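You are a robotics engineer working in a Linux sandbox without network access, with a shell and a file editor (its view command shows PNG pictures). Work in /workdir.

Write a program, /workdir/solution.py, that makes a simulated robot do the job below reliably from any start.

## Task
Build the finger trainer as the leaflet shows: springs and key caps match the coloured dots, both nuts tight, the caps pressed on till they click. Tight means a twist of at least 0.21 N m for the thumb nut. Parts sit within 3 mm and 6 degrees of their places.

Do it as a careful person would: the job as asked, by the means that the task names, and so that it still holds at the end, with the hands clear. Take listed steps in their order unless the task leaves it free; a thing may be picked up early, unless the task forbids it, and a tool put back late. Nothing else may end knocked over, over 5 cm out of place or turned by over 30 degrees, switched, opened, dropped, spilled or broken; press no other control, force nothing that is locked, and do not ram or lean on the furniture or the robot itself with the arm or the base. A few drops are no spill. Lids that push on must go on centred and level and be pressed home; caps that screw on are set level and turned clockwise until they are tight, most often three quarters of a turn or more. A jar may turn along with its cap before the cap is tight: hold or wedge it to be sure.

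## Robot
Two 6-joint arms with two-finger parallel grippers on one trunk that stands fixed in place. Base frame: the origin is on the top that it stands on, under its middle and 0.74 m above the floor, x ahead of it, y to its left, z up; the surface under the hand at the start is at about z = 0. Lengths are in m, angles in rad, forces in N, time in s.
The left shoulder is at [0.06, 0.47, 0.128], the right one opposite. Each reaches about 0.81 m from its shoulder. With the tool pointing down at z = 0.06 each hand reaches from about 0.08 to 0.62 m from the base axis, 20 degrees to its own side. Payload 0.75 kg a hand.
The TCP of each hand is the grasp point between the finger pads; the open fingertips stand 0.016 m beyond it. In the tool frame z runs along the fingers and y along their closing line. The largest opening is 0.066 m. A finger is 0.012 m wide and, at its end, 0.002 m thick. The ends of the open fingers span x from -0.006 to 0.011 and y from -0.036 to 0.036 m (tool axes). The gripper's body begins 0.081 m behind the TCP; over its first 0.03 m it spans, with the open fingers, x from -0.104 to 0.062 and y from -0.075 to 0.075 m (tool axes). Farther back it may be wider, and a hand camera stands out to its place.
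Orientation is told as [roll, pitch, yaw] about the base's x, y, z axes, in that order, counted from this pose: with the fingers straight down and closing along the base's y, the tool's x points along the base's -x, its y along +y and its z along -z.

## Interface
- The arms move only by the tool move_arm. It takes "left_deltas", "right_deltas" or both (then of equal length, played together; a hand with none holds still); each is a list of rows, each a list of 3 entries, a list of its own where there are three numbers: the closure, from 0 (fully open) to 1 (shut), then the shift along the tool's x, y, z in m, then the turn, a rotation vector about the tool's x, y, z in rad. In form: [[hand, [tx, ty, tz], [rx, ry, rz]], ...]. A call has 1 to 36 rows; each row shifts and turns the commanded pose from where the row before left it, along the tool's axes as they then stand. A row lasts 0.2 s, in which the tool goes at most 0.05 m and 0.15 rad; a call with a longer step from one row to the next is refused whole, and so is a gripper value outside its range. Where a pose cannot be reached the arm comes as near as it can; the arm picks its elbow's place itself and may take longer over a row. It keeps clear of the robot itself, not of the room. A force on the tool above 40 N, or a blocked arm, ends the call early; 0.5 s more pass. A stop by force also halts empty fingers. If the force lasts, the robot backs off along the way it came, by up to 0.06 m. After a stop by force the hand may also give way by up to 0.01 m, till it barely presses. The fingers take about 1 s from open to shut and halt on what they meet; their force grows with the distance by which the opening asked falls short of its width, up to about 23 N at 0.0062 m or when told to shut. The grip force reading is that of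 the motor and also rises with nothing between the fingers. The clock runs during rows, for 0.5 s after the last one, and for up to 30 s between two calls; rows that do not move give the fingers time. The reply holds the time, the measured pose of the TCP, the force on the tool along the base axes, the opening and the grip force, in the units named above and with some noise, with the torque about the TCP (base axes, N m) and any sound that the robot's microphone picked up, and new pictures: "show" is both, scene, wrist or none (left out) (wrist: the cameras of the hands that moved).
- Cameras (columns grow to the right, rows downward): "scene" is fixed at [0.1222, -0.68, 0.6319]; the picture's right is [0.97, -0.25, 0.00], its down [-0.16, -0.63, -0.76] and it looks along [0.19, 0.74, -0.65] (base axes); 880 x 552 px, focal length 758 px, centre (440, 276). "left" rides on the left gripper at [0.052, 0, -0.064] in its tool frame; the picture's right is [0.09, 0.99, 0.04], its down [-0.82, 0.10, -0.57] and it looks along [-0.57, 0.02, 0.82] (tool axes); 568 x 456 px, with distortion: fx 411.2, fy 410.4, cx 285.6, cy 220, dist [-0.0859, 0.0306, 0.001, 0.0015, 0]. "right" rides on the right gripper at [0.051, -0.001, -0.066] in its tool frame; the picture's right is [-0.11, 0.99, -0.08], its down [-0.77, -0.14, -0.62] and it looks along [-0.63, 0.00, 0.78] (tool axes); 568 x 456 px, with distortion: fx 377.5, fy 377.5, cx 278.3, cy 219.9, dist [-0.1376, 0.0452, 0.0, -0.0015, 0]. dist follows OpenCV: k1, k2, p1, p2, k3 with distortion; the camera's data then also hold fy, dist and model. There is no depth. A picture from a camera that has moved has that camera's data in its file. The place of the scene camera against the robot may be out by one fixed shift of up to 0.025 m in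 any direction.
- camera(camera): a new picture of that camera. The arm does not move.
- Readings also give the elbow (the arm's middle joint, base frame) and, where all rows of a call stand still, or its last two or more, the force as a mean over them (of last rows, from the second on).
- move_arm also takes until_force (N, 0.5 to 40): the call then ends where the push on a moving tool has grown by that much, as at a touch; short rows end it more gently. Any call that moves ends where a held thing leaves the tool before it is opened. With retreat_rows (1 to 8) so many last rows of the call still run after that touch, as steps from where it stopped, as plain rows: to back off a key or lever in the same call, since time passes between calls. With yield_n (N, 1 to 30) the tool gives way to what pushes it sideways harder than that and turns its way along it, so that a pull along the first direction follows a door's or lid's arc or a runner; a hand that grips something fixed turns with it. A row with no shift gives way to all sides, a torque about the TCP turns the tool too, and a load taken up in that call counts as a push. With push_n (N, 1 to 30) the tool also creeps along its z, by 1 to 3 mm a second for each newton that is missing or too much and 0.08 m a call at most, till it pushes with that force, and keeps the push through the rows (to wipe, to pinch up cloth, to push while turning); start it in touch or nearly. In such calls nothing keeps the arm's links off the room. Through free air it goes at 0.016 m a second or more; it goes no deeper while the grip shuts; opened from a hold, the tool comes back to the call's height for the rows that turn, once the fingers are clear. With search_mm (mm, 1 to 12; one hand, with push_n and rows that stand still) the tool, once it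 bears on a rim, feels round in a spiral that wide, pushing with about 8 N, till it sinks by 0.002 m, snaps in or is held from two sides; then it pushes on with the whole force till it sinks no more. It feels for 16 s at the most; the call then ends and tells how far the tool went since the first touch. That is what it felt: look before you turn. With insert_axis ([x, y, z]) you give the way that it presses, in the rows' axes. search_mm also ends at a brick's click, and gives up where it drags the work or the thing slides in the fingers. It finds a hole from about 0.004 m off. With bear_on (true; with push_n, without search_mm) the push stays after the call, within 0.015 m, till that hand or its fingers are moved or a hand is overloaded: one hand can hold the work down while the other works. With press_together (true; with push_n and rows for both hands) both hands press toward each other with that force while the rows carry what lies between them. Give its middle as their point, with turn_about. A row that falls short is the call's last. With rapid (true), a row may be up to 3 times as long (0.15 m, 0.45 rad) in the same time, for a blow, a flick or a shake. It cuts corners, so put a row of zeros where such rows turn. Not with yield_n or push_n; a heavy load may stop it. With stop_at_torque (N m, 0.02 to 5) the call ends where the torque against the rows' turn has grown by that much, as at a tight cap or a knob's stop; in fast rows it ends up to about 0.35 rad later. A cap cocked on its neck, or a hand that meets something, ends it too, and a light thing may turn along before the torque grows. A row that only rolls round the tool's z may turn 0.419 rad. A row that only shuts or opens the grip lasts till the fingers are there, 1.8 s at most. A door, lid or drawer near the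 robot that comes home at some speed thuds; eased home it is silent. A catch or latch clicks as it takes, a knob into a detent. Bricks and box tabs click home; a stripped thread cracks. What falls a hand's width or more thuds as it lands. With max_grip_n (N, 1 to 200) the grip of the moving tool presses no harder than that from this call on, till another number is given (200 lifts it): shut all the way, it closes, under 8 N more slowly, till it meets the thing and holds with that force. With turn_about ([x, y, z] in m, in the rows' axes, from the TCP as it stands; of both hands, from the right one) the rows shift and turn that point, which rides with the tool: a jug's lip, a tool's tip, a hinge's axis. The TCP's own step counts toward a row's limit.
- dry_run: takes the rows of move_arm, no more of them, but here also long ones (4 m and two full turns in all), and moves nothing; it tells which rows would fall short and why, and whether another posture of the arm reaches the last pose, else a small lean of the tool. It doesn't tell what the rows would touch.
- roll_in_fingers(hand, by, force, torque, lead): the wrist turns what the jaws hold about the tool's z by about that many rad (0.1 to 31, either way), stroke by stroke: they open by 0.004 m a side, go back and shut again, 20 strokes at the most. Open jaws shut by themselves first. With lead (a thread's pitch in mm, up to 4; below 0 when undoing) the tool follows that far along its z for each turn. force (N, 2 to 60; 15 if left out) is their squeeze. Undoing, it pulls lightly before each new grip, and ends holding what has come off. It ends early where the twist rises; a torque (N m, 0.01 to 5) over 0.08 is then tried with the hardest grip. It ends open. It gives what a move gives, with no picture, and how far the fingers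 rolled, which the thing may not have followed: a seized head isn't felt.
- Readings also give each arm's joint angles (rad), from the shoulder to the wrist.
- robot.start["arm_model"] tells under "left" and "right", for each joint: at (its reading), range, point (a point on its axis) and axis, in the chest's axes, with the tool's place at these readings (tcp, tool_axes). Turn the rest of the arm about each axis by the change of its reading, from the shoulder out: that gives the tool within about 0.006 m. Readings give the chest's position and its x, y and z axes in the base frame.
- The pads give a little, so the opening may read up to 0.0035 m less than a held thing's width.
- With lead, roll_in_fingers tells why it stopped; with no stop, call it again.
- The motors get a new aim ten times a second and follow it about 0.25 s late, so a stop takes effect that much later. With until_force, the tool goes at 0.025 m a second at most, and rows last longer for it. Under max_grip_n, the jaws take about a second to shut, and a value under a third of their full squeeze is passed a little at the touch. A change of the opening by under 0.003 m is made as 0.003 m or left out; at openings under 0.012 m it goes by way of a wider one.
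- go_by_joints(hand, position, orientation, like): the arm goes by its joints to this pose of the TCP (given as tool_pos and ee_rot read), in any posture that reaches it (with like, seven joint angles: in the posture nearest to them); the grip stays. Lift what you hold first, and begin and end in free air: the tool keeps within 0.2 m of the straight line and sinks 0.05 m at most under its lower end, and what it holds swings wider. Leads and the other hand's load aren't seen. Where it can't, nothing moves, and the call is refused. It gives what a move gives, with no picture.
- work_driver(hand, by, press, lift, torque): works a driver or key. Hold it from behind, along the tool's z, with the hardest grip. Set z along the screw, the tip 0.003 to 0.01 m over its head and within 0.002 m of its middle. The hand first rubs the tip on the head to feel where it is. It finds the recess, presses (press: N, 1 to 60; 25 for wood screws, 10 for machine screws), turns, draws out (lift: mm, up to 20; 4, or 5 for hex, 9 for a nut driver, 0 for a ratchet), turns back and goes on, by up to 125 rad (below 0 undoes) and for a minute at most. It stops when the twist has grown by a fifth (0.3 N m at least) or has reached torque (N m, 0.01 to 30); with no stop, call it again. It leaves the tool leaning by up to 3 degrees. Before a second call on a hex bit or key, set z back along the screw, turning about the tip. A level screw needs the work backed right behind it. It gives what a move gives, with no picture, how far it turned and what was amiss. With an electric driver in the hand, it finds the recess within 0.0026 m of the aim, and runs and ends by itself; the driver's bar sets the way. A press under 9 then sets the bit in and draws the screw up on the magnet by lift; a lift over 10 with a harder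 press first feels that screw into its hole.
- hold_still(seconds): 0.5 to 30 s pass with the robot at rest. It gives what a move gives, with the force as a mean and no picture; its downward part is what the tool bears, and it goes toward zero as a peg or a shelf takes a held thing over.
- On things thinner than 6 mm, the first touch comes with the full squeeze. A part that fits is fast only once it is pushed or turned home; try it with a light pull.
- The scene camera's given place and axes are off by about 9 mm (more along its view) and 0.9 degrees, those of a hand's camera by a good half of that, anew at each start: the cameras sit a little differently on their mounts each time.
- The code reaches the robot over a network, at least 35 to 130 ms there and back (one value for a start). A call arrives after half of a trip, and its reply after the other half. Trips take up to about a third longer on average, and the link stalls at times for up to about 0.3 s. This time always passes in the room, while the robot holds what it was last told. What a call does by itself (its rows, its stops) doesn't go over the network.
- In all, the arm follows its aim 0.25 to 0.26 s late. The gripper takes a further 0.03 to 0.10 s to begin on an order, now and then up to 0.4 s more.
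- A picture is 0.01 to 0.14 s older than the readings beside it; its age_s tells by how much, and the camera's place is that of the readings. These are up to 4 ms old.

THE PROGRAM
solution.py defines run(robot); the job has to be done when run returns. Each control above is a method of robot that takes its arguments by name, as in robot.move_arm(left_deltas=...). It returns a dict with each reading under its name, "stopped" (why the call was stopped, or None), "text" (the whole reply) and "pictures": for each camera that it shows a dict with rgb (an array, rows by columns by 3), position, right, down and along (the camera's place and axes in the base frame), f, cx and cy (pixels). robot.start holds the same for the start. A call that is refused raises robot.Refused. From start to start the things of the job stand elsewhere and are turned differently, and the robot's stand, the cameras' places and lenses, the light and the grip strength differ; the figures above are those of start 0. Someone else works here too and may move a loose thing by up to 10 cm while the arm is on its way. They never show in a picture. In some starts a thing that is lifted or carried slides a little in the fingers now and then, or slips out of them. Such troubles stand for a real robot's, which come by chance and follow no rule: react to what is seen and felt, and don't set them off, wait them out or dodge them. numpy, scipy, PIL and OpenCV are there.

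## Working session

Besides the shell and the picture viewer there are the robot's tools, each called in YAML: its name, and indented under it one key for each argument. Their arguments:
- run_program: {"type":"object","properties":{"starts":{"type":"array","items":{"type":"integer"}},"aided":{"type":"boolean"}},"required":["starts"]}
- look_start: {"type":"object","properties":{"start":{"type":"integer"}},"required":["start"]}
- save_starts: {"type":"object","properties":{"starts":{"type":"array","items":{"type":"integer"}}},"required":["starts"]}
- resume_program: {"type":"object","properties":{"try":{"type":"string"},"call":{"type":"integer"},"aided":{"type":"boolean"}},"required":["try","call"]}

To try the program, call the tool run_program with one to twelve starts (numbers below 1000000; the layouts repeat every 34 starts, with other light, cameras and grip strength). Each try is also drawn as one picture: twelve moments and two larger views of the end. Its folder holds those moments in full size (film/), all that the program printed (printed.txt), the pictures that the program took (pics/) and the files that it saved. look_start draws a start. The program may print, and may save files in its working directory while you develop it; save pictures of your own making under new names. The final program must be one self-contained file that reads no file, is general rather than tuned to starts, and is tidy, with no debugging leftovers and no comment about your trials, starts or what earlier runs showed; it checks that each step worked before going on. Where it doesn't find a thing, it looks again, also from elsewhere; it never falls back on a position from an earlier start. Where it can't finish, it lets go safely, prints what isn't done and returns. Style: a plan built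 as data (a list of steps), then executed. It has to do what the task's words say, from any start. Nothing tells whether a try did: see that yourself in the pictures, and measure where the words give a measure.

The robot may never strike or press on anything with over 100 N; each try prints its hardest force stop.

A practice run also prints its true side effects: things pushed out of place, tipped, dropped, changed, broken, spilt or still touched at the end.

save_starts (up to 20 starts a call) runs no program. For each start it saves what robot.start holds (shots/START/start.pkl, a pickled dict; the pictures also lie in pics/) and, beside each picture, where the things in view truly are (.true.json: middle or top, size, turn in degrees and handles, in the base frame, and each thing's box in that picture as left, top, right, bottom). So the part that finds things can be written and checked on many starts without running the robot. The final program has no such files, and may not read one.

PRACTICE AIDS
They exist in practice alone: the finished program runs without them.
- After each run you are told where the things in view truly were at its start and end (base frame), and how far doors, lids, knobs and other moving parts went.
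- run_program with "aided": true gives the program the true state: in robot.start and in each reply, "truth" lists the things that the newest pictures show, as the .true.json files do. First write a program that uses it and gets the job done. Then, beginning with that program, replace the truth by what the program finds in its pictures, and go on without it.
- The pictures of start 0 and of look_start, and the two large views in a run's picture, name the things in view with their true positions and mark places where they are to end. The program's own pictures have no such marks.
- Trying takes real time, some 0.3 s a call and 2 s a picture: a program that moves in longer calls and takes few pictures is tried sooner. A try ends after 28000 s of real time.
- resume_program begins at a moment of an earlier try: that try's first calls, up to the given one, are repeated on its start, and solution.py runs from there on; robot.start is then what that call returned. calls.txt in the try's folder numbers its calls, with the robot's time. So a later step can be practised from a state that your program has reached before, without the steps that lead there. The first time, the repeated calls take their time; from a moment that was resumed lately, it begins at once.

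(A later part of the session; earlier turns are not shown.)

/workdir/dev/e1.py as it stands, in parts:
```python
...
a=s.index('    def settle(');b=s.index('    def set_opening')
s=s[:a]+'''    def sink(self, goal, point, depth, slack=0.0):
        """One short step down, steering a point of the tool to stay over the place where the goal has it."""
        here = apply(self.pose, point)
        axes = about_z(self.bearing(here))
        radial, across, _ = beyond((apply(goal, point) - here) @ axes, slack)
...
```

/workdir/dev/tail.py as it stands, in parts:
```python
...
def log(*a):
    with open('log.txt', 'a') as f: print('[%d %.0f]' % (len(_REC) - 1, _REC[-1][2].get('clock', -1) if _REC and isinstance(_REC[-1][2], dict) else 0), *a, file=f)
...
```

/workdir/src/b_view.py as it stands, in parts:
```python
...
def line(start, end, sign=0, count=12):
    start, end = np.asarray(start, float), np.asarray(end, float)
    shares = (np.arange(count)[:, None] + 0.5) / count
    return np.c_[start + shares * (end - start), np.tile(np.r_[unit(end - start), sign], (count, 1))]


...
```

run_program:
  starts: [0,1,2,3,4,5,9,10,11,13,14,19]

```text
start 0: the program ran to its end; ended at 2060 s after 1303 calls; force stops 0; side effects: none; picture: runs/021_start0/film.png
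truly, at the start (base frame, m): trainer base middle [0.271, -0.05, 0.048], turned -92.0 degrees; black spring middle [0.353, -0.26, 0.025], turned 111.0 degrees; plunger middle [0.467, 0.108, 0.031], turned 160.0 degrees; blue spring middle [0.312, 0.181, 0.025], turned 39.0 degrees; plunger middle [0.456, -0.007, 0.034], turned -92.0 degrees; green spring middle [0.275, 0.237, 0.009], turned -8.0 degrees; plunger middle [0.455, -0.057, 0.034], turned 47.0 degrees; red spring middle [0.273, 0.101, 0.025], turned 144.0 degrees; plunger middle [0.487, -0.126, 0.031], turned 69.0 degrees; yellow spring middle [0.355, 0.206, 0.025], turned 135.0 degrees; plunger middle [0.487, -0.185, 0.031], turned 53.0 degrees; guide plate middle [0.382, -0.055, 0.025], turned 81.0 degrees; spacer middle [0.365, 0.17, 0.027], turned 88.0 degrees; spacer middle [0.359, 0.131, 0.027], turned 85.0 degrees; black key cap middle [0.212, -0.286, 0.017], turned -162.0 degrees; blue key cap middle [0.308, -0.335, 0.011], turned 154.0 degrees
truly, at the end (base frame, m): trainer base middle [0.252, -0.051, 0.048], turned -100.0 degrees; plunger middle [0.257, -0.117, 0.07], turned 81.0 degrees; plunger middle [0.273, -0.087, 0.07], turned 126.0 degrees; guide plate middle [0.273, -0.055, 0.065], turned -100.0 degrees; spacer middle [0.255, -0.16, 0.045], turned 140.0 degrees; black key cap middle [0.21, -0.286, 0.017], turned -162.0 degrees; blue key cap middle [0.308, -0.335, 0.011], turned 154.0 degrees; green key cap middle [0.307, -0.211, 0.017], turned 114.0 degrees; red key cap middle [0.234, -0.212, 0.017], turned 162.0 degrees; yellow key cap middle [0.35, -0.294, 0.017], turned -93.0 degrees; thumb nut middle [0.255, -0.16, 0.075], turned 27.0 degrees; muscle stimulator middle [0.306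, -0.417, 0.057], turned -2.0 degrees; green lead middle [0.424, -0.542, 0.014]; electrotherapy board middle [0.433, -0.511, 0.005], turned -2.0 degrees; yellow lead middle [0.435, -0.547, 0.013]; black lead middle [0.43, -0.581, 0.013]
tighten yellow nut: stopped in row 1 (right hand): the held thing left the tool; the commanded pose is now the measured one
tighten yellow nut: stopped in row 1 (right hand): the held thing left the tool; the commanded pose is now the measured one
tighten yellow nut: the nut did not take the full twist
tighten yellow nut: the nut did not take the full twist
tighten yellow nut: the nut did not take the full twist
tighten yellow nut: the nut did not take the full twist
Not done: tighten yellow nut, mount black cap, click black cap, mount blue cap, click blue cap, mount green cap, click green cap, mount red cap, click red cap, mount yellow cap, click yellow cap, audit

start 1: the program ran to its end; ended at 1843 s after 1290 calls; force stops 0; side effects: none; picture: runs/021_start1/film.png
truly, at the start (base frame, m): trainer base middle [0.269, -0.091, 0.037], turned -83.0 degrees; black spring middle [0.326, -0.296, 0.014], turned 78.0 degrees; plunger middle [0.442, 0.028, 0.023], turned -86.0 degrees; blue spring middle [0.218, 0.093, 0.014], turned 124.0 degrees; plunger middle [0.445, -0.02, 0.023], turned -14.0 degrees; green spring middle [0.277, 0.078, 0.014], turned 66.0 degrees; plunger middle [0.448, -0.068, 0.023], turned 25.0 degrees; red spring middle [0.335, 0.212, -0.001], turned 5.0 degrees; plunger middle [0.451, -0.115, 0.023], turned 10.0 degrees; yellow spring middle [0.31, 0.116, 0.014], turned 4.0 degrees; plunger middle [0.481, -0.148, 0.02], turned -88.0 degrees; guide plate middle [0.387, -0.074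, 0.014], turned 102.0 degrees; spacer middle [0.309, 0.175, 0.017], turned 140.0 degrees; spacer middle [0.29, 0.15, 0.017], turned 68.0 degrees; black key cap middle [0.471, -0.34, -0.003], turned 95.0 degrees; blue key cap middle [0.376, -0.346, -0.003], turned 48.0 degrees
truly, at the end (base frame, m): trainer base middle [0.268, -0.091, 0.037], turned -84.0 degrees; plunger middle [0.291, -0.149, 0.058], turned -31.0 degrees; guide plate middle [0.288, -0.089, 0.053], turned -84.0 degrees; spacer middle [0.299, -0.191, 0.034], turned 133.0 degrees; black key cap middle [0.272, -0.028, 0.077], turned -81.0 degrees; blue key cap middle [0.29, -0.057, 0.077], turned -107.0 degrees; green key cap middle [0.298, -0.087, 0.077], turned -15.0 degrees; red key cap middle [0.298, -0.119, 0.077], turned -42.0 degrees; yellow key cap middle [0.291, -0.149, 0.077], turned 26.0 degrees; thumb nut middle [0.278, 0.014, 0.063], turned -26.0 degrees; thumb nut middle [0.299, -0.191, 0.063], turned 105.0 degrees; muscle stimulator middle [0.339, -0.44, 0.048], turned 4.0 degrees; green plug middle [0.247, -0.533, 0.007], turned -86.0 degrees; yellow plug middle [0.247, -0.564, 0.007], turned -80.0 degrees; black plug middle [0.297, -0.6, 0.008], turned 17.0 degrees; blue shorts middle [0.505, 0.376, 0.023], its own corners (two of the hem, then the upper outer ends) [[0.556, 0.371, -0.008], [0.542, 0.49, -0.008], [0.434, 0.496, -0.005], [0.417, 0.345, -0.007]], the middle of its top edge [0.482, 0.454, -0.008], 19% lying open
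mount yellow cap: the cap does not go into its place
free_hand: the cap did not stay where it was put
The finger trainer is built.

start 2: the program ran to its end; ended at 1506 s after 1010 calls; force stops 0; side effects: none; picture: runs/021_start2/film.png
truly, at the start (base frame, m): trainer base middle [0.274, -0.023, 0.046], turned -99.0 degrees; black spring middle [0.346, 0.124, 0.022], turned 95.0 degrees; plunger middle [0.464, 0.138, 0.028], turned -75.0 degrees; blue spring middle [0.388, 0.122, 0.022], turned 38.0 degrees; plunger middle [0.514, 0.005, 0.028], turned 100.0 degrees; green spring middle [0.423, 0.195, 0.022], turned 177.0 degrees; plunger middle [0.511, -0.079, 0.028], turned -28.0 degrees; red spring middle [0.322, 0.197, 0.022], turned -4.0 degrees; plunger middle [0.477, -0.096, 0.031], turned -167.0 degrees; yellow spring middle [0.284, 0.143, 0.022], turned 82.0 degrees; plunger middle [0.473, -0.148, 0.031], turned 59.0 degrees; guide plate middle [0.411, -0.041, 0.022], turned 70.0 degrees; spacer middle [0.315, 0.228, 0.024], turned 147.0 degrees; spacer middle [0.339, -0.265, 0.024], turned 119.0 degrees; black key cap middle [0.265, -0.212, 0.013], turned -130.0 degrees; blue key cap middle [0.439, 0.108, 0.013], turned -41.0 degrees
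truly, at the end (base frame, m): trainer base middle [0.272, -0.025, 0.046], turned -100.0 degrees; black spring middle [0.295, 0.039, 0.04], turned -45.0 degrees; plunger middle [0.296, 0.039, 0.069], turned -174.0 degrees; plunger middle [0.281, -0.092, 0.069], turned 161.0 degrees; plunger middle [0.296, -0.062, 0.069], turned 42.0 degrees; plunger middle [0.305, 0.004, 0.069], turned -79.0 degrees; plunger middle [0.305, -0.03, 0.069], turned 141.0 degrees; guide plate middle [0.295, -0.028, 0.064], turned -100.0 degrees; black key cap middle [0.296, 0.039, 0.09], turned -130.0 degrees; blue key cap middle [0.305, 0.004, 0.09], turned -98.0 degrees; green key cap middle [0.305, -0.03, 0.09], turned -174.0 degrees; red key cap middle [0.296, -0.062, 0.09], turned 73.0 degrees; yellow key cap middle [0.281, -0.092, 0.09], turned 157.0 degrees; thumb nut middle [0.314, 0.082, 0.075], turned -11.0 degrees; thumb nut middle [0.276, -0.138, 0.075], turned -95.0 degrees; muscle stimulator middle [0.312, -0.397, 0.052], turned -5.0 degrees
mount blue cap: the cap is not where it was
The finger trainer is built.

start 3: the program ran to its end; ended at 605 s after 373 calls; force stops 0; side effects: none; picture: runs/021_start3/film.png
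truly, at the start (base frame, m): trainer base middle [0.278, 0.004, 0.051], turned -93.0 degrees; black spring middle [0.298, 0.169, 0.026], turned -63.0 degrees; plunger middle [0.498, 0.218, 0.033], turned -30.0 degrees; blue spring middle [0.336, -0.231, 0.026], turned -140.0 degrees; plunger middle [0.528, 0.063, 0.024], turned -92.0 degrees; green spring middle [0.294, 0.272, 0.026], turned -99.0 degrees; plunger middle [0.509, -0.006, 0.033], turned -26.0 degrees; red spring middle [0.268, 0.22, 0.026], turned -51.0 degrees; plunger middle [0.471, -0.059, 0.036], turned 165.0 degrees; yellow spring middle [0.413, 0.259, 0.026], turned -22.0 degrees; plunger middle [0.469, -0.112, 0.036], turned -93.0 degrees; guide plate middle [0.405, -0.004, 0.026], turned 83.0 degrees; spacer middle [0.32, 0.244, 0.029], turned -75.0 degrees; spacer middle [0.389, 0.167, 0.029], turned -30.0 degrees; black key cap middle [0.382, -0.232, 0.018], turned 13.0 degrees; blue key cap middle [0.259, -0.157, 0.018], turned -56.0 degrees
truly, at the end (base frame, m): trainer base middle [0.278, 0.004, 0.051], turned -93.0 degrees; black spring middle [0.294, 0.072, 0.045], turned -88.0 degrees; plunger middle [0.306, -0.032, 0.074], turned -166.0 degrees; blue spring middle [0.308, 0.037, 0.045], turned -85.0 degrees; plunger middle [0.535, 0.062, 0.011], turned -90.0 degrees; green spring middle [0.312, 0.002, 0.045], turned 78.0 degrees; plunger middle [0.307, 0.037, 0.074], turned 31.0 degrees; red spring middle [0.307, -0.032, 0.045], turned -145.0 degrees; plunger middle [0.294, 0.072, 0.074], turned -178.0 degrees; yellow spring middle [0.293, -0.064, 0.045], turned 165.0 degrees; plunger middle [0.312, 0.002, 0.074], turned -6.0 degrees; guide plate middle [0.404, -0.004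, 0.026], turned 83.0 degrees; spacer middle [0.32, 0.244, 0.029], turned -75.0 degrees; spacer middle [0.389, 0.167, 0.029], turned -30.0 degrees; black key cap middle [0.382, -0.232, 0.018], turned 13.0 degrees; blue key cap middle [0.259, -0.157, 0.018], turned -56.0 degrees
mount plunger: stopped in row 1 (left hand): the arm was blocked (hand on something outside); the commanded pose is now the measured one
audit: the base is not to be seen
audit: the base is not to be seen
audit: the base is not to be seen
Not done: mount plunger, mount spacer, mount spacer, audit, mount plate, mount yellow nut, tighten yellow nut, mount yellow nut, tighten yellow nut, mount black cap, click black cap, mount blue cap, click blue cap, mount green cap, click green cap, mount red cap, click red cap, mount yellow cap, click yellow cap, audit

start 4: the program ran to its end; ended at 1436 s after 997 calls; force stops 0; side effects: none; picture: runs/021_start4/film.png
truly, at the start (base frame, m): trainer base middle [0.278, 0.011, 0.048], turned -89.0 degrees; black spring middle [0.372, -0.234, 0.025], turned 46.0 degrees; blue spring middle [0.288, 0.261, 0.025], turned -125.0 degrees; plunger middle [0.466, 0.066, 0.034], turned 136.0 degrees; green spring middle [0.352, 0.28, 0.025], turned 92.0 degrees; plunger middle [0.502, -0.006, 0.031], turned 74.0 degrees; red spring middle [0.357, 0.212, 0.025], turned -84.0 degrees; plunger middle [0.502, -0.044, 0.031], turned -135.0 degrees; yellow spring middle [0.249, 0.253, 0.025], turned -14.0 degrees; plunger middle [0.532, -0.104, 0.015], turned -134.0 degrees; guide plate middle [0.401, 0.012, 0.025], turned 105.0 degrees; spacer middle [0.332, 0.161, 0.027], turned -50.0 degrees; spacer middle [0.265, 0.153, 0.027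], turned 145.0 degrees; black key cap middle [0.442, -0.222, 0.016], turned 71.0 degrees; blue key cap middle [0.252, -0.212, 0.016], turned -71.0 degrees; green key cap middle [0.49, -0.203, 0.016], turned -145.0 degrees
truly, at the end (base frame, m): trainer base middle [0.275, 0.01, 0.048], turned -90.0 degrees; black spring middle [0.287, 0.075, 0.043], turned -174.0 degrees; plunger middle [0.294, -0.056, 0.071], turned -136.0 degrees; plunger middle [0.288, 0.076, 0.071], turned 95.0 degrees; plunger middle [0.302, 0.043, 0.071], turned 154.0 degrees; plunger middle [0.308, 0.01, 0.071], turned -56.0 degrees; plunger middle [0.304, -0.022, 0.071], turned -12.0 degrees; guide plate middle [0.298, 0.009, 0.066], turned -90.0 degrees; black key cap middle [0.288, 0.076, 0.092], turned -150.0 degrees; blue key cap middle [0.302, 0.043, 0.092], turned 178.0 degrees; green key cap middle [0.308, 0.01, 0.092], turned -36.0 degrees; red key cap middle [0.304, -0.022, 0.092], turned -69.0 degrees; yellow key cap middle [0.294, -0.056, 0.092], turned -95.0 degrees; thumb nut middle [0.297, 0.12, 0.077], turned -178.0 degrees; thumb nut middle [0.298, -0.1, 0.077], turned -59.0 degrees; muscle stimulator middle [0.331, -0.352, 0.056], turned 0.0 degrees
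The finger trainer is built.

start 5: the program ran to its end; ended at 2079 s after 1196 calls; force stops 0; side effects: none; picture: runs/021_start5/film.png
truly, at the start (base frame, m): trainer base middle [0.281, -0.079, 0.045], turned 94.0 degrees; black spring middle [0.343, -0.334, 0.021], turned -101.0 degrees; plunger middle [0.445, 0.091, 0.028], turned -62.0 degrees; blue spring middle [0.36, 0.153, 0.021], turned -42.0 degrees; plunger middle [0.445, -0.046, 0.031], turned 149.0 degrees; green spring middle [0.355, 0.048, 0.021], turned 158.0 degrees; plunger middle [0.482, -0.167, 0.028], turned 127.0 degrees; red spring middle [0.309, 0.092, 0.021], turned 96.0 degrees; plunger middle [0.445, -0.145, 0.031], turned 156.0 degrees; yellow spring middle [0.257, 0.191, 0.006], turned 4.0 degrees; plunger middle [0.459, -0.25, 0.028], turned 1.0 degrees; guide plate middle [0.376, -0.093, 0.021], turned -87.0 degrees; spacer middle [0.362, 0.095, 0.024], turned 55.0 degrees; spacer middle [0.277, 0.148, 0.024], turned 9.0 degrees; black key cap middle [0.353, -0.241, 0.014], turned -56.0 degrees; blue key cap middle [0.297, -0.281, 0.014], turned -166.0 degrees
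truly, at the end (base frame, m): trainer base middle [0.273, -0.078, 0.045], turned 91.0 degrees; plunger middle [0.243, -0.047, 0.066], turned -141.0 degrees; plunger middle [0.247, -0.11, 0.066], turned 61.0 degrees; plunger middle [0.241, -0.077, 0.066], turned 58.0 degrees; plunger middle [0.263, -0.14, 0.066], turned -112.0 degrees; plunger middle [0.252, -0.014, 0.066], turned 73.0 degrees; guide plate middle [0.251, -0.078, 0.062], turned 91.0 degrees; black key cap middle [0.35, -0.241, 0.014], turned -56.0 degrees; blue key cap middle [0.296, -0.281, 0.014], turned -166.0 degrees; green key cap middle [0.223, -0.264, 0.014], turned -3.0 degrees; red key cap middle [0.451, 0.147, 0.014], turned 121.0 degrees; yellow key cap middle [0.3, -0.332, 0.014], turned -155.0 degrees; thumb nut middle [0.254, -0.185, 0.072], turned 23.0 degrees; thumb nut middle [0.248, 0.028, 0.072], turned -88.0 degrees; muscle stimulator middle [0.308, -0.46, 0.052], turned -1.0 degrees; green plug middle [0.225, -0.56, 0.013], turned -99.0 degrees
tighten yellow nut: the nut did not take the full twist
tighten yellow nut: the nut did not take the full twist
tighten yellow nut: the nut did not take the full twist
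mount yellow nut: the nut is not to be seen
mount yellow nut: the nut is not to be seen
mount yellow nut: the nut is not to be seen
mount yellow nut: the nut is not to be seen
mount yellow nut: the nut is not to be seen
Not done: mount yellow nut, tighten yellow nut, mount black cap, click black cap, mount blue cap, click blue cap, mount green cap, click green cap, mount red cap, click red cap, mount yellow cap, click yellow cap, audit

start 9: the program ran to its end; ended at 2312 s after 1379 calls; force stops 0; side effects: none; picture: runs/021_start9/film.png
truly, at the start (base frame, m): trainer base middle [0.269, -0.049, 0.04], turned -91.0 degrees; black spring middle [0.3, 0.164, 0.016], turned 122.0 degrees; plunger middle [0.493, 0.154, 0.023], turned 146.0 degrees; blue spring middle [0.36, 0.188, 0.016], turned -115.0 degrees; plunger middle [0.506, -0.013, 0.011], turned -49.0 degrees; green spring middle [0.366, 0.108, 0.016], turned -49.0 degrees; plunger middle [0.455, -0.053, 0.026], turned 139.0 degrees; red spring middle [0.266, 0.217, 0.016], turned -179.0 degrees; plunger middle [0.487, -0.129, 0.023], turned -159.0 degrees; yellow spring middle [0.348, 0.229, 0.006], turned -153.0 degrees; plunger middle [0.471, -0.195, 0.023], turned 35.0 degrees; guide plate middle [0.381, -0.055, 0.016], turned 99.0 degrees; spacer middle [0.314, 0.191, 0.019], turned 103.0 degrees; spacer middle [0.313, -0.225, 0.019], turned 139.0 degrees; black key cap middle [0.239, -0.305, 0.008], turned -27.0 degrees; blue key cap middle [0.242, -0.236, 0.008], turned -54.0 degrees
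truly, at the end (base frame, m): trainer base middle [0.258, -0.049, 0.04], turned -95.0 degrees; black spring middle [0.274, 0.014, 0.034], turned 137.0 degrees; plunger middle [0.283, -0.083, 0.062], turned 40.0 degrees; plunger middle [0.27, -0.114, 0.062], turned 1.0 degrees; plunger middle [0.286, -0.019, 0.062], turned -84.0 degrees; plunger middle [0.29, -0.052, 0.062], turned 121.0 degrees; guide plate middle [0.279, -0.05, 0.057], turned -95.0 degrees; black key cap middle [0.274, 0.015, 0.082], turned -164.0 degrees; blue key cap middle [0.286, -0.019, 0.082], turned 21.0 degrees; green key cap middle [0.29, -0.052, 0.082], turned 116.0 degrees; red key cap middle [0.283, -0.083, 0.082], turned 50.0 degrees; yellow key cap middle [0.27, -0.114, 0.082], turned 9.0 degrees; thumb nut middle [0.271, -0.158, 0.068], turned -129.0 degrees; thumb nut middle [0.288, 0.056, 0.068], turned -41.0 degrees; muscle stimulator middle [0.311, -0.415, 0.047], turned -1.0 degrees; green plug middle [0.228, -0.531, 0.008], turned -53.0 degrees
mount green spring: the spring is not where it was
mount plunger: the plunger did not come between the fingers
mount plunger: the plunger is not to be seen
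mount plunger: the plunger is not to be seen
mount plunger: the plunger is not to be seen
tighten yellow nut: the nut did not take the full twist
tighten yellow nut: the nut did not take the full twist
The finger trainer is built.

start 10: the program ran to its end; ended at 2454 s after 1659 calls; force stops 0; side effects: none; picture: runs/021_start10/film.png
truly, at the start (base frame, m): trainer base middle [0.285, -0.051, 0.042], turned -84.0 degrees; black spring middle [0.334, 0.174, 0.017], turned -145.0 degrees; plunger middle [0.445, 0.218, 0.024], turned -131.0 degrees; blue spring middle [0.236, 0.144, 0.017], turned 90.0 degrees; plunger middle [0.502, 0.014, 0.024], turned -48.0 degrees; green spring middle [0.326, -0.294, 0.017], turned 148.0 degrees; plunger middle [0.521, -0.135, 0.024], turned 72.0 degrees; red spring middle [0.279, 0.211, 0.017], turned 140.0 degrees; plunger middle [0.515, -0.025, 0.024], turned 154.0 degrees; yellow spring middle [0.318, 0.203, 0.017], turned -10.0 degrees; plunger middle [0.499, -0.181, 0.024], turned -32.0 degrees; guide plate middle [0.407, -0.033, 0.017], turned -86.0 degrees; spacer middle [0.271, 0.125, 0.02], turned 153.0 degrees; spacer middle [0.369, 0.159, 0.02], turned -46.0 degrees; black key cap middle [0.388, -0.22, 0.009], turned 36.0 degrees; blue key cap middle [0.341, -0.202, 0.009], turned -54.0 degrees
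truly, at the end (base frame, m): trainer base middle [0.276, -0.053, 0.042], turned -87.0 degrees; blue spring middle [0.302, -0.018, 0.036], turned 50.0 degrees; plunger middle [0.285, 0.014, 0.065], turned -46.0 degrees; green spring middle [0.309, -0.052, 0.036], turned 178.0 degrees; plunger middle [0.309, -0.052, 0.065], turned 165.0 degrees; red spring middle [0.307, -0.085, 0.036], turned -26.0 degrees; plunger middle [0.302, -0.018, 0.065], turned -142.0 degrees; guide plate middle [0.299, -0.052, 0.06], turned -87.0 degrees; spacer middle [0.294, 0.061, 0.039], turned 125.0 degrees; spacer middle [0.305, -0.165, 0.039], turned 25.0 degrees; black key cap middle [0.285, 0.014, 0.087], turned 118.0 degrees; blue key cap middle [0.302, -0.018, 0.087], turned -77.0 degrees; green key cap middle [0.309, -0.052, 0.087], turned 114.0 degrees; red key cap middle [0.307, -0.086, 0.087], turned 122.0 degrees; yellow key cap middle [0.298, -0.119, 0.087], turned -43.0 degrees; thumb nut middle [0.294, 0.061, 0.071], turned 16.0 degrees
mount green spring: the spring is not where it was
tighten yellow nut: the nut did not take the full twist
tighten yellow nut: the nut did not take the full twist
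tighten yellow nut: the nut did not take the full twist
tighten yellow nut: the nut did not take the full twist
tighten yellow nut: the nut did not take the full twist
tighten yellow nut: the nut did not take the full twist
The finger trainer is built.

start 11: the program ran to its end; ended at 1256 s after 628 calls; force stops 1, the hardest at 52 N; side effects: none; picture: runs/021_start11/film.png
truly, at the start (base frame, m): trainer base middle [0.27, -0.024, 0.038], turned -80.0 degrees; black spring middle [0.243, 0.247, 0.0], turned 6.0 degrees; plunger middle [0.477, 0.23, 0.012], turned -26.0 degrees; blue spring middle [0.392, -0.253, 0.015], turned -104.0 degrees; plunger middle [0.435, 0.033, 0.024], turned 41.0 degrees; green spring middle [0.348, 0.131, 0.015], turned 121.0 degrees; plunger middle [0.44, -0.015, 0.024], turned -110.0 degrees; red spring middle [0.327, 0.215, 0.015], turned 125.0 degrees; plunger middle [0.445, -0.062, 0.024], turned -171.0 degrees; yellow spring middle [0.223, 0.245, 0.0], turned 6.0 degrees; plunger middle [0.449, -0.11, 0.024], turned 82.0 degrees; guide plate middle [0.376, -0.02, 0.015], turned -85.0 degrees; spacer middle [0.352, 0.171, 0.018], turned -147.0 degrees; spacer middle [0.271, 0.123, 0.018], turned 154.0 degrees; black key cap middle [0.437, -0.182, 0.008], turned 107.0 degrees; blue key cap middle [0.326, -0.199, 0.008], turned -156.0 degrees
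truly, at the end (base frame, m): trainer base middle [0.272, -0.028, 0.038], turned -81.0 degrees; black spring middle [0.273, 0.034, 0.033], turned -67.0 degrees; plunger middle [0.477, 0.23, 0.012], turned -26.0 degrees; blue spring middle [0.292, 0.006, 0.033], turned 84.0 degrees; plunger middle [0.434, 0.033, 0.024], turned 41.0 degrees; green spring middle [0.302, -0.024, 0.033], turned 139.0 degrees; plunger middle [0.439, -0.015, 0.024], turned -110.0 degrees; red spring middle [0.303, -0.054, 0.033], turned -56.0 degrees; plunger middle [0.444, -0.062, 0.024], turned -171.0 degrees; plunger middle [0.449, -0.11, 0.024], turned 82.0 degrees; guide plate middle [0.375, -0.02, 0.015], turned -85.0 degrees; spacer middle [0.351, 0.171, 0.018], turned -147.0 degrees; spacer middle [0.319, 0.105, 0.018], turned 143.0 degrees; black key cap middle [0.437, -0.182, 0.008], turned 107.0 degrees; blue key cap middle [0.326, -0.199, 0.008], turned -156.0 degrees; green key cap middle [0.401, 0.19, 0.008], turned 80.0 degrees
mount yellow spring: the spring does not go into its place
free_hand: stopped in row 19 (left hand): the force on the tool passed its limit at 52 N (the readings are from after the stop); the commanded pose is now the measured one
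mount yellow spring: the spring is not to be seen
mount yellow spring: the spring is not to be seen
mount yellow spring: the spring is not to be seen
mount yellow spring: the spring is not to be seen
mount yellow spring: the spring is not to be seen
Not done: mount yellow spring, mount plunger, mount plunger, mount plunger, mount plunger, mount plunger, mount spacer, mount spacer, audit, mount plate, mount yellow nut, tighten yellow nut, mount yellow nut, tighten yellow nut, mount black cap, click black cap, mount blue cap, click blue cap, mount green cap, click green cap, mount red cap, click red cap, mount yellow cap, click yellow cap, audit

start 13: the program ran to its end; ended at 1572 s after 1114 calls; force stops 0; side effects: none; picture: runs/021_start13/film.png
truly, at the start (base frame, m): trainer base middle [0.245, 0.036, 0.041], turned 80.0 degrees; black spring middle [0.295, 0.252, 0.017], turned 9.0 degrees; plunger middle [0.417, 0.232, 0.024], turned 59.0 degrees; blue spring middle [0.349, 0.242, 0.017], turned -16.0 degrees; plunger middle [0.458, 0.105, 0.027], turned 96.0 degrees; green spring middle [0.36, 0.288, 0.017], turned -130.0 degrees; plunger middle [0.497, -0.009, 0.024], turned 5.0 degrees; red spring middle [0.248, 0.299, 0.017], turned -36.0 degrees; plunger middle [0.493, 0.029, 0.024], turned 30.0 degrees; yellow spring middle [0.369, -0.182, 0.017], turned 93.0 degrees; plunger middle [0.484, -0.086, 0.024], turned 166.0 degrees; guide plate middle [0.395, 0.051, 0.017], turned -93.0 degrees; spacer middle [0.217, 0.277, 0.02], turned -77.0 degrees; spacer middle [0.29, 0.298, 0.02], turned -168.0 degrees; black key cap middle [0.317, -0.221, 0.009], turned 154.0 degrees; blue key cap middle [0.234, -0.147, 0.009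], turned 155.0 degrees
truly, at the end (base frame, m): trainer base middle [0.244, 0.036, 0.041], turned 79.0 degrees; plunger middle [0.212, 0.042, 0.064], turned -10.0 degrees; plunger middle [0.213, 0.009, 0.064], turned 48.0 degrees; green spring middle [0.212, 0.042, 0.036], turned 72.0 degrees; plunger middle [0.238, 0.105, 0.064], turned 45.0 degrees; plunger middle [0.222, 0.073, 0.064], turned -57.0 degrees; guide plate middle [0.221, 0.039, 0.059], turned 79.0 degrees; black key cap middle [0.222, -0.026, 0.085], turned -17.0 degrees; blue key cap middle [0.213, 0.009, 0.085], turned 84.0 degrees; green key cap middle [0.212, 0.042, 0.085], turned -152.0 degrees; red key cap middle [0.222, 0.073, 0.085], turned 175.0 degrees; yellow key cap middle [0.238, 0.105, 0.085], turned -168.0 degrees; thumb nut middle [0.242, 0.149, 0.07], turned 115.0 degrees; thumb nut middle [0.201, -0.069, 0.07], turned 151.0 degrees; yellow plug middle [0.264, -0.45, 0.008], turned 101.0 degrees; green plug middle [0.302, -0.407, 0.008], turned -117.0 degrees
mount red cap: the cap does not go into its place
The finger trainer is built.

start 14: the program ran to its end; ended at 1338 s after 603 calls; force stops 0; side effects: none; picture: runs/021_start14/film.png
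truly, at the start (base frame, m): trainer base middle [0.258, -0.004, 0.04], turned -87.0 degrees; black spring middle [0.293, 0.159, 0.017], turned 110.0 degrees; plunger middle [0.433, 0.104, 0.027], turned 33.0 degrees; blue spring middle [0.3, 0.206, 0.017], turned -151.0 degrees; plunger middle [0.436, 0.055, 0.027], turned -177.0 degrees; green spring middle [0.297, 0.253, 0.017], turned -100.0 degrees; plunger middle [0.439, 0.006, 0.027], turned -166.0 degrees; red spring middle [0.309, -0.148, 0.017], turned -96.0 degrees; plunger middle [0.499, -0.036, 0.008], turned -19.0 degrees; yellow spring middle [0.222, 0.209, 0.017], turned -137.0 degrees; plunger middle [0.448, -0.134, 0.024], turned -161.0 degrees; guide plate middle [0.369, 0.004, 0.017], turned -82.0 degrees; spacer middle [0.336, 0.262, 0.02], turned -152.0 degrees; spacer middle [0.249, 0.228, 0.02], turned 44.0 degrees; black key cap middle [0.235, -0.238, 0.01], turned -52.0 degrees; blue key cap middle [0.365, -0.146, 0.01], turned -104.0 degrees
truly, at the end (base frame, m): trainer base middle [0.258, -0.004, 0.04], turned -87.0 degrees; black spring middle [0.265, 0.059, 0.035], turned 114.0 degrees; plunger middle [0.288, -0.001, 0.062], turned -33.0 degrees; blue spring middle [0.282, 0.028, 0.035], turned -157.0 degrees; plunger middle [0.265, 0.058, 0.062], turned 107.0 degrees; green spring middle [0.289, -0.002, 0.035], turned 86.0 degrees; plunger middle [0.281, 0.029, 0.062], turned 158.0 degrees; red spring middle [0.287, -0.033, 0.035], turned -67.0 degrees; plunger middle [0.123, 0.003, 0.001], turned 35.0 degrees; yellow spring middle [0.279, -0.066, 0.035], turned 87.0 degrees; plunger middle [0.287, -0.033, 0.062], turned -98.0 degrees; guide plate middle [0.369, 0.004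, 0.017], turned -82.0 degrees; spacer middle [0.336, 0.262, 0.02], turned -152.0 degrees; spacer middle [0.249, 0.228, 0.02], turned 44.0 degrees; black key cap middle [0.235, -0.238, 0.01], turned -52.0 degrees; blue key cap middle [0.365, -0.146, 0.01], turned -104.0 degrees
mount red spring: the spring is not where it was
mount plunger: the plunger is not where it was
mount plunger: the plunger is not to be seen
mount plunger: the plunger is not where it was
mount plunger: the plunger did not come between the fingers
mount plunger: the plunger is not where it was
mount plunger: the plunger is not where it seemed to lie
audit: the base is not to be seen
audit: the base is not to be seen
audit: the base is not to be seen
Not done: mount plunger, mount spacer, mount spacer, audit, mount plate, mount yellow nut, tighten yellow nut, mount yellow nut, tighten yellow nut, mount black cap, click black cap, mount blue cap, click blue cap, mount green cap, click green cap, mount red cap, click red cap, mount yellow cap, click yellow cap, audit

start 19: the program ran to its end; ended at 1471 s after 1058 calls; force stops 0; side effects: none; picture: runs/021_start19/film.png
truly, at the start (base frame, m): trainer base middle [0.252, 0.027, 0.044], turned -86.0 degrees; black spring middle [0.29, 0.23, 0.021], turned 1.0 degrees; plunger middle [0.446, 0.226, 0.027], turned 15.0 degrees; blue spring middle [0.329, 0.19, 0.021], turned 39.0 degrees; plunger middle [0.435, 0.089, 0.03], turned -162.0 degrees; green spring middle [0.305, 0.284, 0.021], turned -175.0 degrees; plunger middle [0.438, 0.039, 0.03], turned -86.0 degrees; red spring middle [0.206, 0.289, 0.021], turned 173.0 degrees; plunger middle [0.475, -0.013, 0.027], turned 147.0 degrees; yellow spring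 middle [0.315, -0.21, 0.021], turned -150.0 degrees; plunger middle [0.475, -0.077, 0.027], turned 135.0 degrees; guide plate middle [0.365, 0.033, 0.021], turned 89.0 degrees; spacer middle [0.291, 0.322, 0.004], turned -176.0 degrees; spacer middle [0.239, 0.19, 0.023], turned 24.0 degrees; black key cap middle [0.287, -0.18, 0.012], turned -164.0 degrees; blue key cap middle [0.363, -0.163, 0.012], turned 113.0 degrees
truly, at the end (base frame, m): trainer base middle [0.25, 0.026, 0.044], turned -87.0 degrees; plunger middle [0.272, -0.037, 0.066], turned -91.0 degrees; plunger middle [0.257, 0.091, 0.066], turned 122.0 degrees; plunger middle [0.275, 0.06, 0.066], turned -125.0 degrees; plunger middle [0.282, 0.027, 0.066], turned -132.0 degrees; plunger middle [0.28, -0.004, 0.066], turned -152.0 degrees; guide plate middle [0.272, 0.026, 0.062], turned -87.0 degrees; spacer middle [0.278, -0.082, 0.041], turned -19.0 degrees; black key cap middle [0.257, 0.091, 0.087], turned -141.0 degrees; blue key cap middle [0.275, 0.06, 0.087], turned 157.0 degrees; green key cap middle [0.282, 0.027, 0.087], turned 122.0 degrees; red key cap middle [0.28, -0.004, 0.087], turned 41.0 degrees; yellow key cap middle [0.272, -0.037, 0.087], turned -47.0 degrees; thumb nut middle [0.266, 0.135, 0.072], turned -128.0 degrees; thumb nut middle [0.278, -0.081, 0.072], turned 129.0 degrees; muscle stimulator middle [0.324, -0.334, 0.054], turned 4.0 degrees
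The finger trainer is built.
```

```bash
cd /workdir; for s in 0 1 2 4 5 9 10 13 19; do echo "== $s grip $(grep -m1 gripped runs/021_start$s/log.txt | awk '{print $6}')"; grep -E 'WRENCHED|STEP tighten|wrench|STOPPED.*torque' runs/021_start$s/log.txt | awk '/STEP/{printf "\n%s ",$1} /STOPPED/{printf "S "} / wrench/{n++} /WRENCHED/{printf "W %s tips %s n=%d;",$4,$6,n;n=0}' | tr '\n' ' '; echo; done
```

```text
== 0 grip 23.2
 [561 S W 0.45 tips 4.5 n=28; [694 S  [824 S  [922 S W 0.34 tips -0.4 n=95; [1028 S W 0.33 tips -0.3 n=38; [1131 S W 0.39 tips 0.1 n=19; [1216 S W 0.38 tips 0.0 n=19;
== 1 grip 27.3
 [538 S W 0.42 tips 5.0 n=8; [654 S W 0.39 tips 2.2 n=19;
== 2 grip 32.9
 [611 S W 0.51 tips 4.5 n=3; [723 S W 0.38 tips 1.4 n=10;
== 4 grip 32.9
 [592 S W 0.37 tips 2.6 n=20; [717 S W 0.38 tips 2.7 n=17;
== 5 grip 22.1
 [550 S W 0.37 tips -0.3 n=38; [697 S W 0.37 tips -0.5 n=38; [803 S W 0.37 tips 1.8 n=20; [893 S W 0.28 tips 0.2 n=38;
== 9 grip 21.4
 [768 S W 0.36 tips 3.3 n=38; [919 S W 0.32 tips -0.7 n=38; [1063 S W 0.36 tips -0.7 n=38; [1166 S W 0.39 tips 1.7 n=7;
== 10 grip 21.1
 [639 S W 0.35 tips -0.6 n=38; [791 S W 0.32 tips -0.5 n=38; [900 S W 0.38 tips 1.3 n=9; [976 S W 0.32 tips 0.3 n=38; [1122 S W 0.35 tips 0.3 n=38; [1226 S W 0.34 tips 0.3 n=38; [1330 S W 0.35 tips -0.1 n=38; [1436 S W 0.37 tips 1.1 n=11;
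== 13 grip 32.4
 [581 S W 0.39 tips 1.7 n=8; [703 S W 0.4 tips 4.3 n=6;
== 19 grip 30.7
 [586 S W 0.39 tips 2.9 n=15; [698 S W 0.38 tips 2.8 n=14;
```

```bash
cd /workdir && cat > dev/t27.py <<'E'
import re,sys,numpy as np,cv2
ims=[]
for s in sys.argv[2:]:
    L=open(f'/workdir/runs/{sys.argv[1]}_start{s}/log.txt').read().splitlines();cur=[]
    for l in L:
        if ' wrench ' in l:
            v=[float(x) for x in re.findall(r'-?\d+\.?\d*',l)];cur.append(v)
        elif cur and ' base ' in l:
            c=np.array(cur);cur=[];im=np.full((170,240,3),255,np.uint8);x=(c[:,2]-c[0,2])*130+5
            for y in (0,.1,.2,.3,.4): cv2.line(im,(0,int(140-y*280)),(240,int(140-y*280)),(210,210,210))
            for y,col in ((140-c[:,4]*280,(0,0,255)),(140-c[:,3]*2800,(255,0,255)),(165-(c[:,-1]-c[:,-1].min())*15000,(255,0,0)),(140-c[:,5]*2.8,(0,160,0))): cv2.polylines(im,[np.c_[x,y].astype(np.int32)],False,col)
            cv2.putText(im,'%s:%d turn %s'%(s,c[0,0],re.findall(r'-?\d+\.?\d*',l)[4]),(2,12),0,.4,(0,0,0));im[:,-1]=0;ims.append(im)
while len(ims)%6: ims.append(ims[0]*0)
cv2.imwrite('/workdir/view/a.png',np.vstack([np.hstack(ims[i:i+6]) for i in range(0,len(ims),6)]))
E
python dev/t27.py 021 0 1 2 4 5 9 10 13 19
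```

```text
(no output)
```

View /workdir/view/a.png

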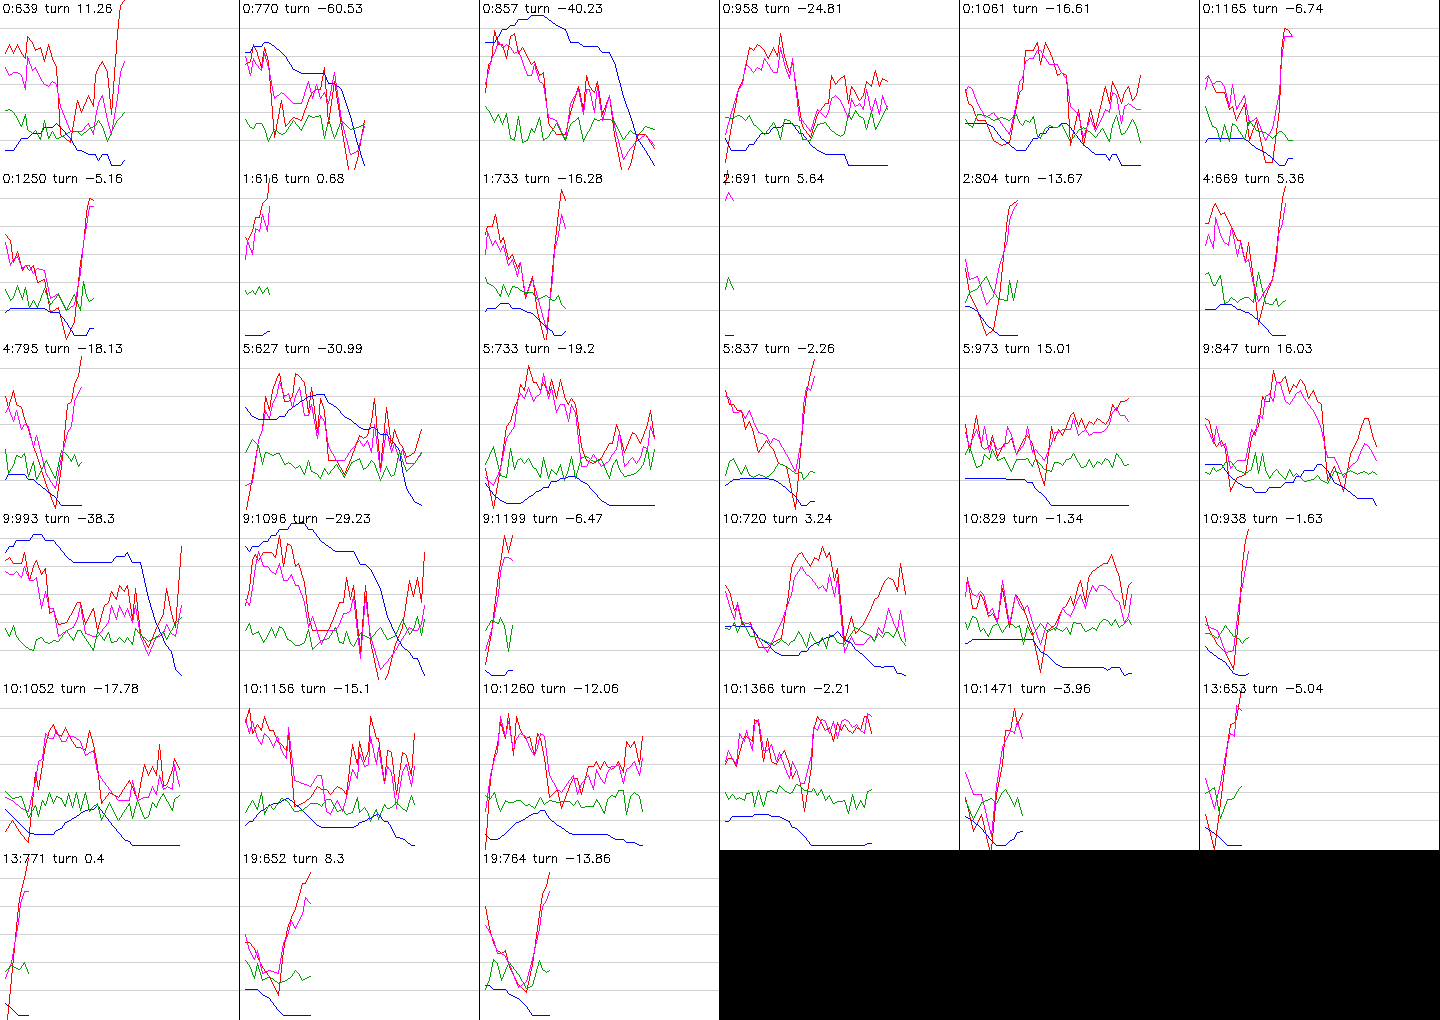

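```bash
cd /workdir && for s in 0 1 2 3 4 5 9 10 11 13 14 19; do echo "== $s"; grep -E 'STEP (audit|survey)|base again| seat |disagree' runs/021_start$s/log.txt | awk '/STEP audit/{printf "\n%s A ",$1} /STEP survey/{printf " | S "} /base again/{printf "%.2f: ",$NF} /disagree/{printf "d%.2f/%d ",$4,$5} / seat /{printf "%s%s%.0f ", substr($4,3,1), ($6=="True"?"+":"-"), $(NF-2)*100}' | cut -c1-120; echo; done
```

```text
== 0
d0.22/9 d0.30/18  | S 0.91: 
[489 A 0.62: r+69 r+58 r+54 r+74 r+71 u+78 u+72 u+77 u+74 u+76 a+71 a+70 a-25 
[794 A 0.51: t+79 t+52 p-11 p-14 p-13 p-12 p-13  | S 0.53: 
[892 A 0.52: t+80 t+75 p-12 p-12 p-11 p-12 p-13  | S 0.50: 
[1000 A 0.51: t+79 t+74 p-11 p-14 p-12 p-13 p-13  | S 0.50: 
[1103 A 0.51: t+79 t+75 p-12 p-12 p-10 p-13 p-13  | S 0.52: 
[1188 A 0.53: t+79 t+76 p-12 p-13 p-10 p-12 p-13  | S 0.49: 
[1273 A 0.52: t+79 t+75 p-14 p-12 p-11 p-12 p-12  | S 0.49: 

== 1
d0.30/9 d0.34/17  | S 0.90: 
[467 A 0.66: r+76 r+62 r+64 r+73 r+76 u+77 u+75 u+78 u+77 u+80 a+70 a+77 a-33 
[1143 A 0.43: t+68 t+74 p+79 p+78 p+75 p+76 p-12  | S 0.44: 
[1285 A 0.40: t+77 t+33 p+83 p+81 p+82 p+88 p+87 

== 2
d0.22/9 d0.26/17  | S 0.96: 
[534 A 0.61: r+73 r+52 r+56 r+76 r+68 u+77 u+76 u+75 u+73 u+75 a+70 a+69 a-27 
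[850 A 0.50: t+36 t+77 p+76 p-16 p-13 p-14 p-15  | S 0.51: 
[1005 A 0.41: t+76 t+51 p+81 p+83 p+83 p+86 p+87 

== 3
d0.27/9 d0.33/18  | S 0.88: 
[360 A 0.00: 
[365 A 0.12: 
[368 A 0.00: 

== 4
d0.33/9 d0.37/17  | S 0.90: 
[531 A 0.63: r+69 r+46 r+48 r+68 r+68 u+72 u+76 u+74 u+75 u+74 a+69 a+70 a-29 
[992 A 0.41: t+70 t+43 p+81 p+80 p+78 p+86 p+87 

== 5
d0.27/9 d0.32/18  | S 0.93: 
[456 A 0.63: r+64 r+42 r+40 r+71 r+75 u+71 u+66 u+66 u+67 u+71 a+62 a+75 a-28 
[669 A 0.55: t+45 t-10 p-17 p-16 p-18 p-15 p-9  | S 0.56: 
[775 A 0.55: t+75 t-11 p-16 p-15 p-16 p-13 p-10  | S 0.52: 
[1015 A 0.53: t+75 t+13 p-15 p-15 p-16 p-19 p-16  | S 0.64: 
[1045 A 0.52: t+75 t-38 p-16 p-18 p-15 p-19 p-16  | S 0.47: 
[1075 A 0.52: t+75 t-39 p-15 p-18 p-15 p-20 p-15  | S 0.60: 
[1105 A 0.52: t+74 t-40 p-13 p-14 p-15 p-20 p-16  | S 0.55: 
[1135 A 0.52: t+74 t-36 p-11 p-13 p-16 p-15 p-17  | S 0.51: 
[1165 A 0.52: t+75 t-40 p-13 p-15 p-16 p-20 p-18  | S 0.63: 

== 9
d0.34/8 d0.41/17  | S 0.94: 
[116 A 0.63: r+65 r+63 r-11 r-13 r-16 u-25 u-22 u-7 u-7 u-7 a-17 a-18 a-19  | S 0.83: 
[390 A 0.53: r+47 r+45 r+51 r+63 r+76 u+60 u+61 u+60 u+67 u-22 a-17 a-19 a-27  | S 0.71: 
[420 A 0.53: r+50 r+48 r+57 r+67 r+78 u+61 u+58 u+62 u+71 u-22 a-16 a-19 a-27  | S 0.66: 
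[450 A 0.53: r+45 r+45 r+55 r+60 r+77 u+59 u+56 u+60 u+67 u-22 a-18 a-18 a-27  | S 0.64: 
[480 A 0.51: r+47 r+42 r+44 r+57 r+77 u+63 u+59 u+61 u+61 u-21 a-17 a-19 a-26  | S 0.69: 
[692 A 0.60: r+74 r+59 r+56 r+71 r+73 u+74 u+76 u+75 u+76 u+75 a+69 a+69 a-27 
[1035 A 0.46: t+74 t+51 p-10 p-11 p-8 p-9 p-13  | S 0.48: 
[1138 A 0.49: t+74 t+54 p-10 p-10 p-9 p-11 p-13  | S 0.49: 
[1374 A 0.40: t+71 t+54 p+76 p+77 p+77 p+82 p+84 

== 10
d0.29/8 d0.49/17  | S 0.93: 
[112 A 0.81: r+79 r+73 r-9 r-13 r-9 u-20 u-24 u-7 u-3 u-4 a-6 a-8 a-17  | S 0.86: 
[566 A 0.64: r+73 r+60 r+54 r+75 r+78 u+76 u+77 u+79 u+75 u+78 a+69 a+75 a-29 
[762 A 0.45: t+57 t-7 p-10 p-11 p-17 p-8 p-8  | S 0.54: 
[871 A 0.44: t+55 t-8 p-10 p-12 p-18 p-7 p-8  | S 0.51: 
[1094 A 0.51: t+73 t+28 p-15 p-12 p-12 p-10 p-13  | S 0.47: 
[1198 A 0.49: t+74 t+48 p-14 p-12 p-10 p-8 p-13  | S 0.51: 
[1302 A 0.49: t+72 t+51 p-13 p-11 p-12 p-11 p-13  | S 0.48: 
[1408 A 0.50: t+71 t+74 p-17 p-11 p-9 p-11 p-14  | S 0.50: 
[1654 A 0.40: t+75 t+50 p+78 p+81 p+81 p+84 p+86 

== 11
d0.26/8 d0.32/16  | S 0.93: 
[295 A 0.74: r+81 r+74 r+77 r+84 r-23 u-21 u-28 u-27 u-23 u-7 a-20 a-15 a-27  | S 0.75: 
[477 A 0.75: r+77 r+70 r+67 r+78 r-8 u-25 u-25 u-26 u-23 u-5 a-8 a-8 a-18  | S 0.83: 
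[507 A 0.74: r+77 r+70 r+69 r+78 r-8 u-25 u-25 u-27 u-24 u-5 a-5 a-7 a-19  | S 0.84: 
[537 A 0.74: r+78 r+71 r+69 r+79 r-9 u-26 u-26 u-28 u-24 u-5 a-6 a-7 a-19  | S 0.74: 
[567 A 0.74: r+78 r+71 r+68 r+77 r-9 u-23 u-24 u-27 u-23 u-5 a-7 a-8 a-18  | S 0.81: 
[597 A 0.73: r+77 r+71 r+67 r+78 r-10 u-24 u-26 u-28 u-23 u-6 a-9 a-8 a-19  | S 0.70: 

== 13
d0.27/9 d0.36/18  | S 0.91: 
[495 A 0.62: r+67 r+48 r+50 r+69 r+76 u+79 u+75 u+77 u+72 u+77 a+69 a+79 a-26 
[999 A 0.45: t+70 t+63 p+85 p+81 p+78 p-15 p-16  | S 0.46: 
[1109 A 0.42: t+76 t+72 p+84 p+85 p+82 p+88 p+86 

== 14
d0.34/9 d0.38/18  | S 0.93: 
[156 A 0.78: r+83 r+75 r+75 r-13 r-15 u-21 u-25 u-24 u-9 u-8 a-7 a-8 a-21  | S 0.83: 
[383 A 0.68: r+74 r+58 r+63 r+73 r+87 u+78 u+75 u+79 u+77 u-29 a-7 a-8 a-32  | S 0.66: 
[412 A 0.64: r+72 r+51 r+54 r+75 r+82 u+82 u+79 u+78 u+78 u-25 a-9 a-8 a-25  | S 0.71: 
[447 A 0.69: r+72 r+60 r+62 r+75 r+88 u+76 u+76 u+81 u+78 u-27 a-8 a-10 a-33  | S 0.66: 
[492 A 0.68: r+77 r+59 r+66 r+76 r+87 u+77 u+77 u+77 u+76 u-28 a-8 a-9 a-31  | S 0.66: 
[559 A 0.64: r+72 r+59 r+56 r+66 r+79 u+72 u+76 u+77 u+77 u-27 a-9 a-17 a-38  | S 0.69: 
[592 A 0.00: 
[595 A 0.00: 
[598 A 0.00: 

== 19
d0.25/9 d0.38/17  | S 0.95: 
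[514 A 0.65: r+75 r+56 r+50 r+69 r+72 u+82 u+78 u+80 u+81 u+79 a+76 a+69 a-30 
[1053 A 0.43: t+74 t+33 p+83 p+82 p+81 p+85 p+86 
```

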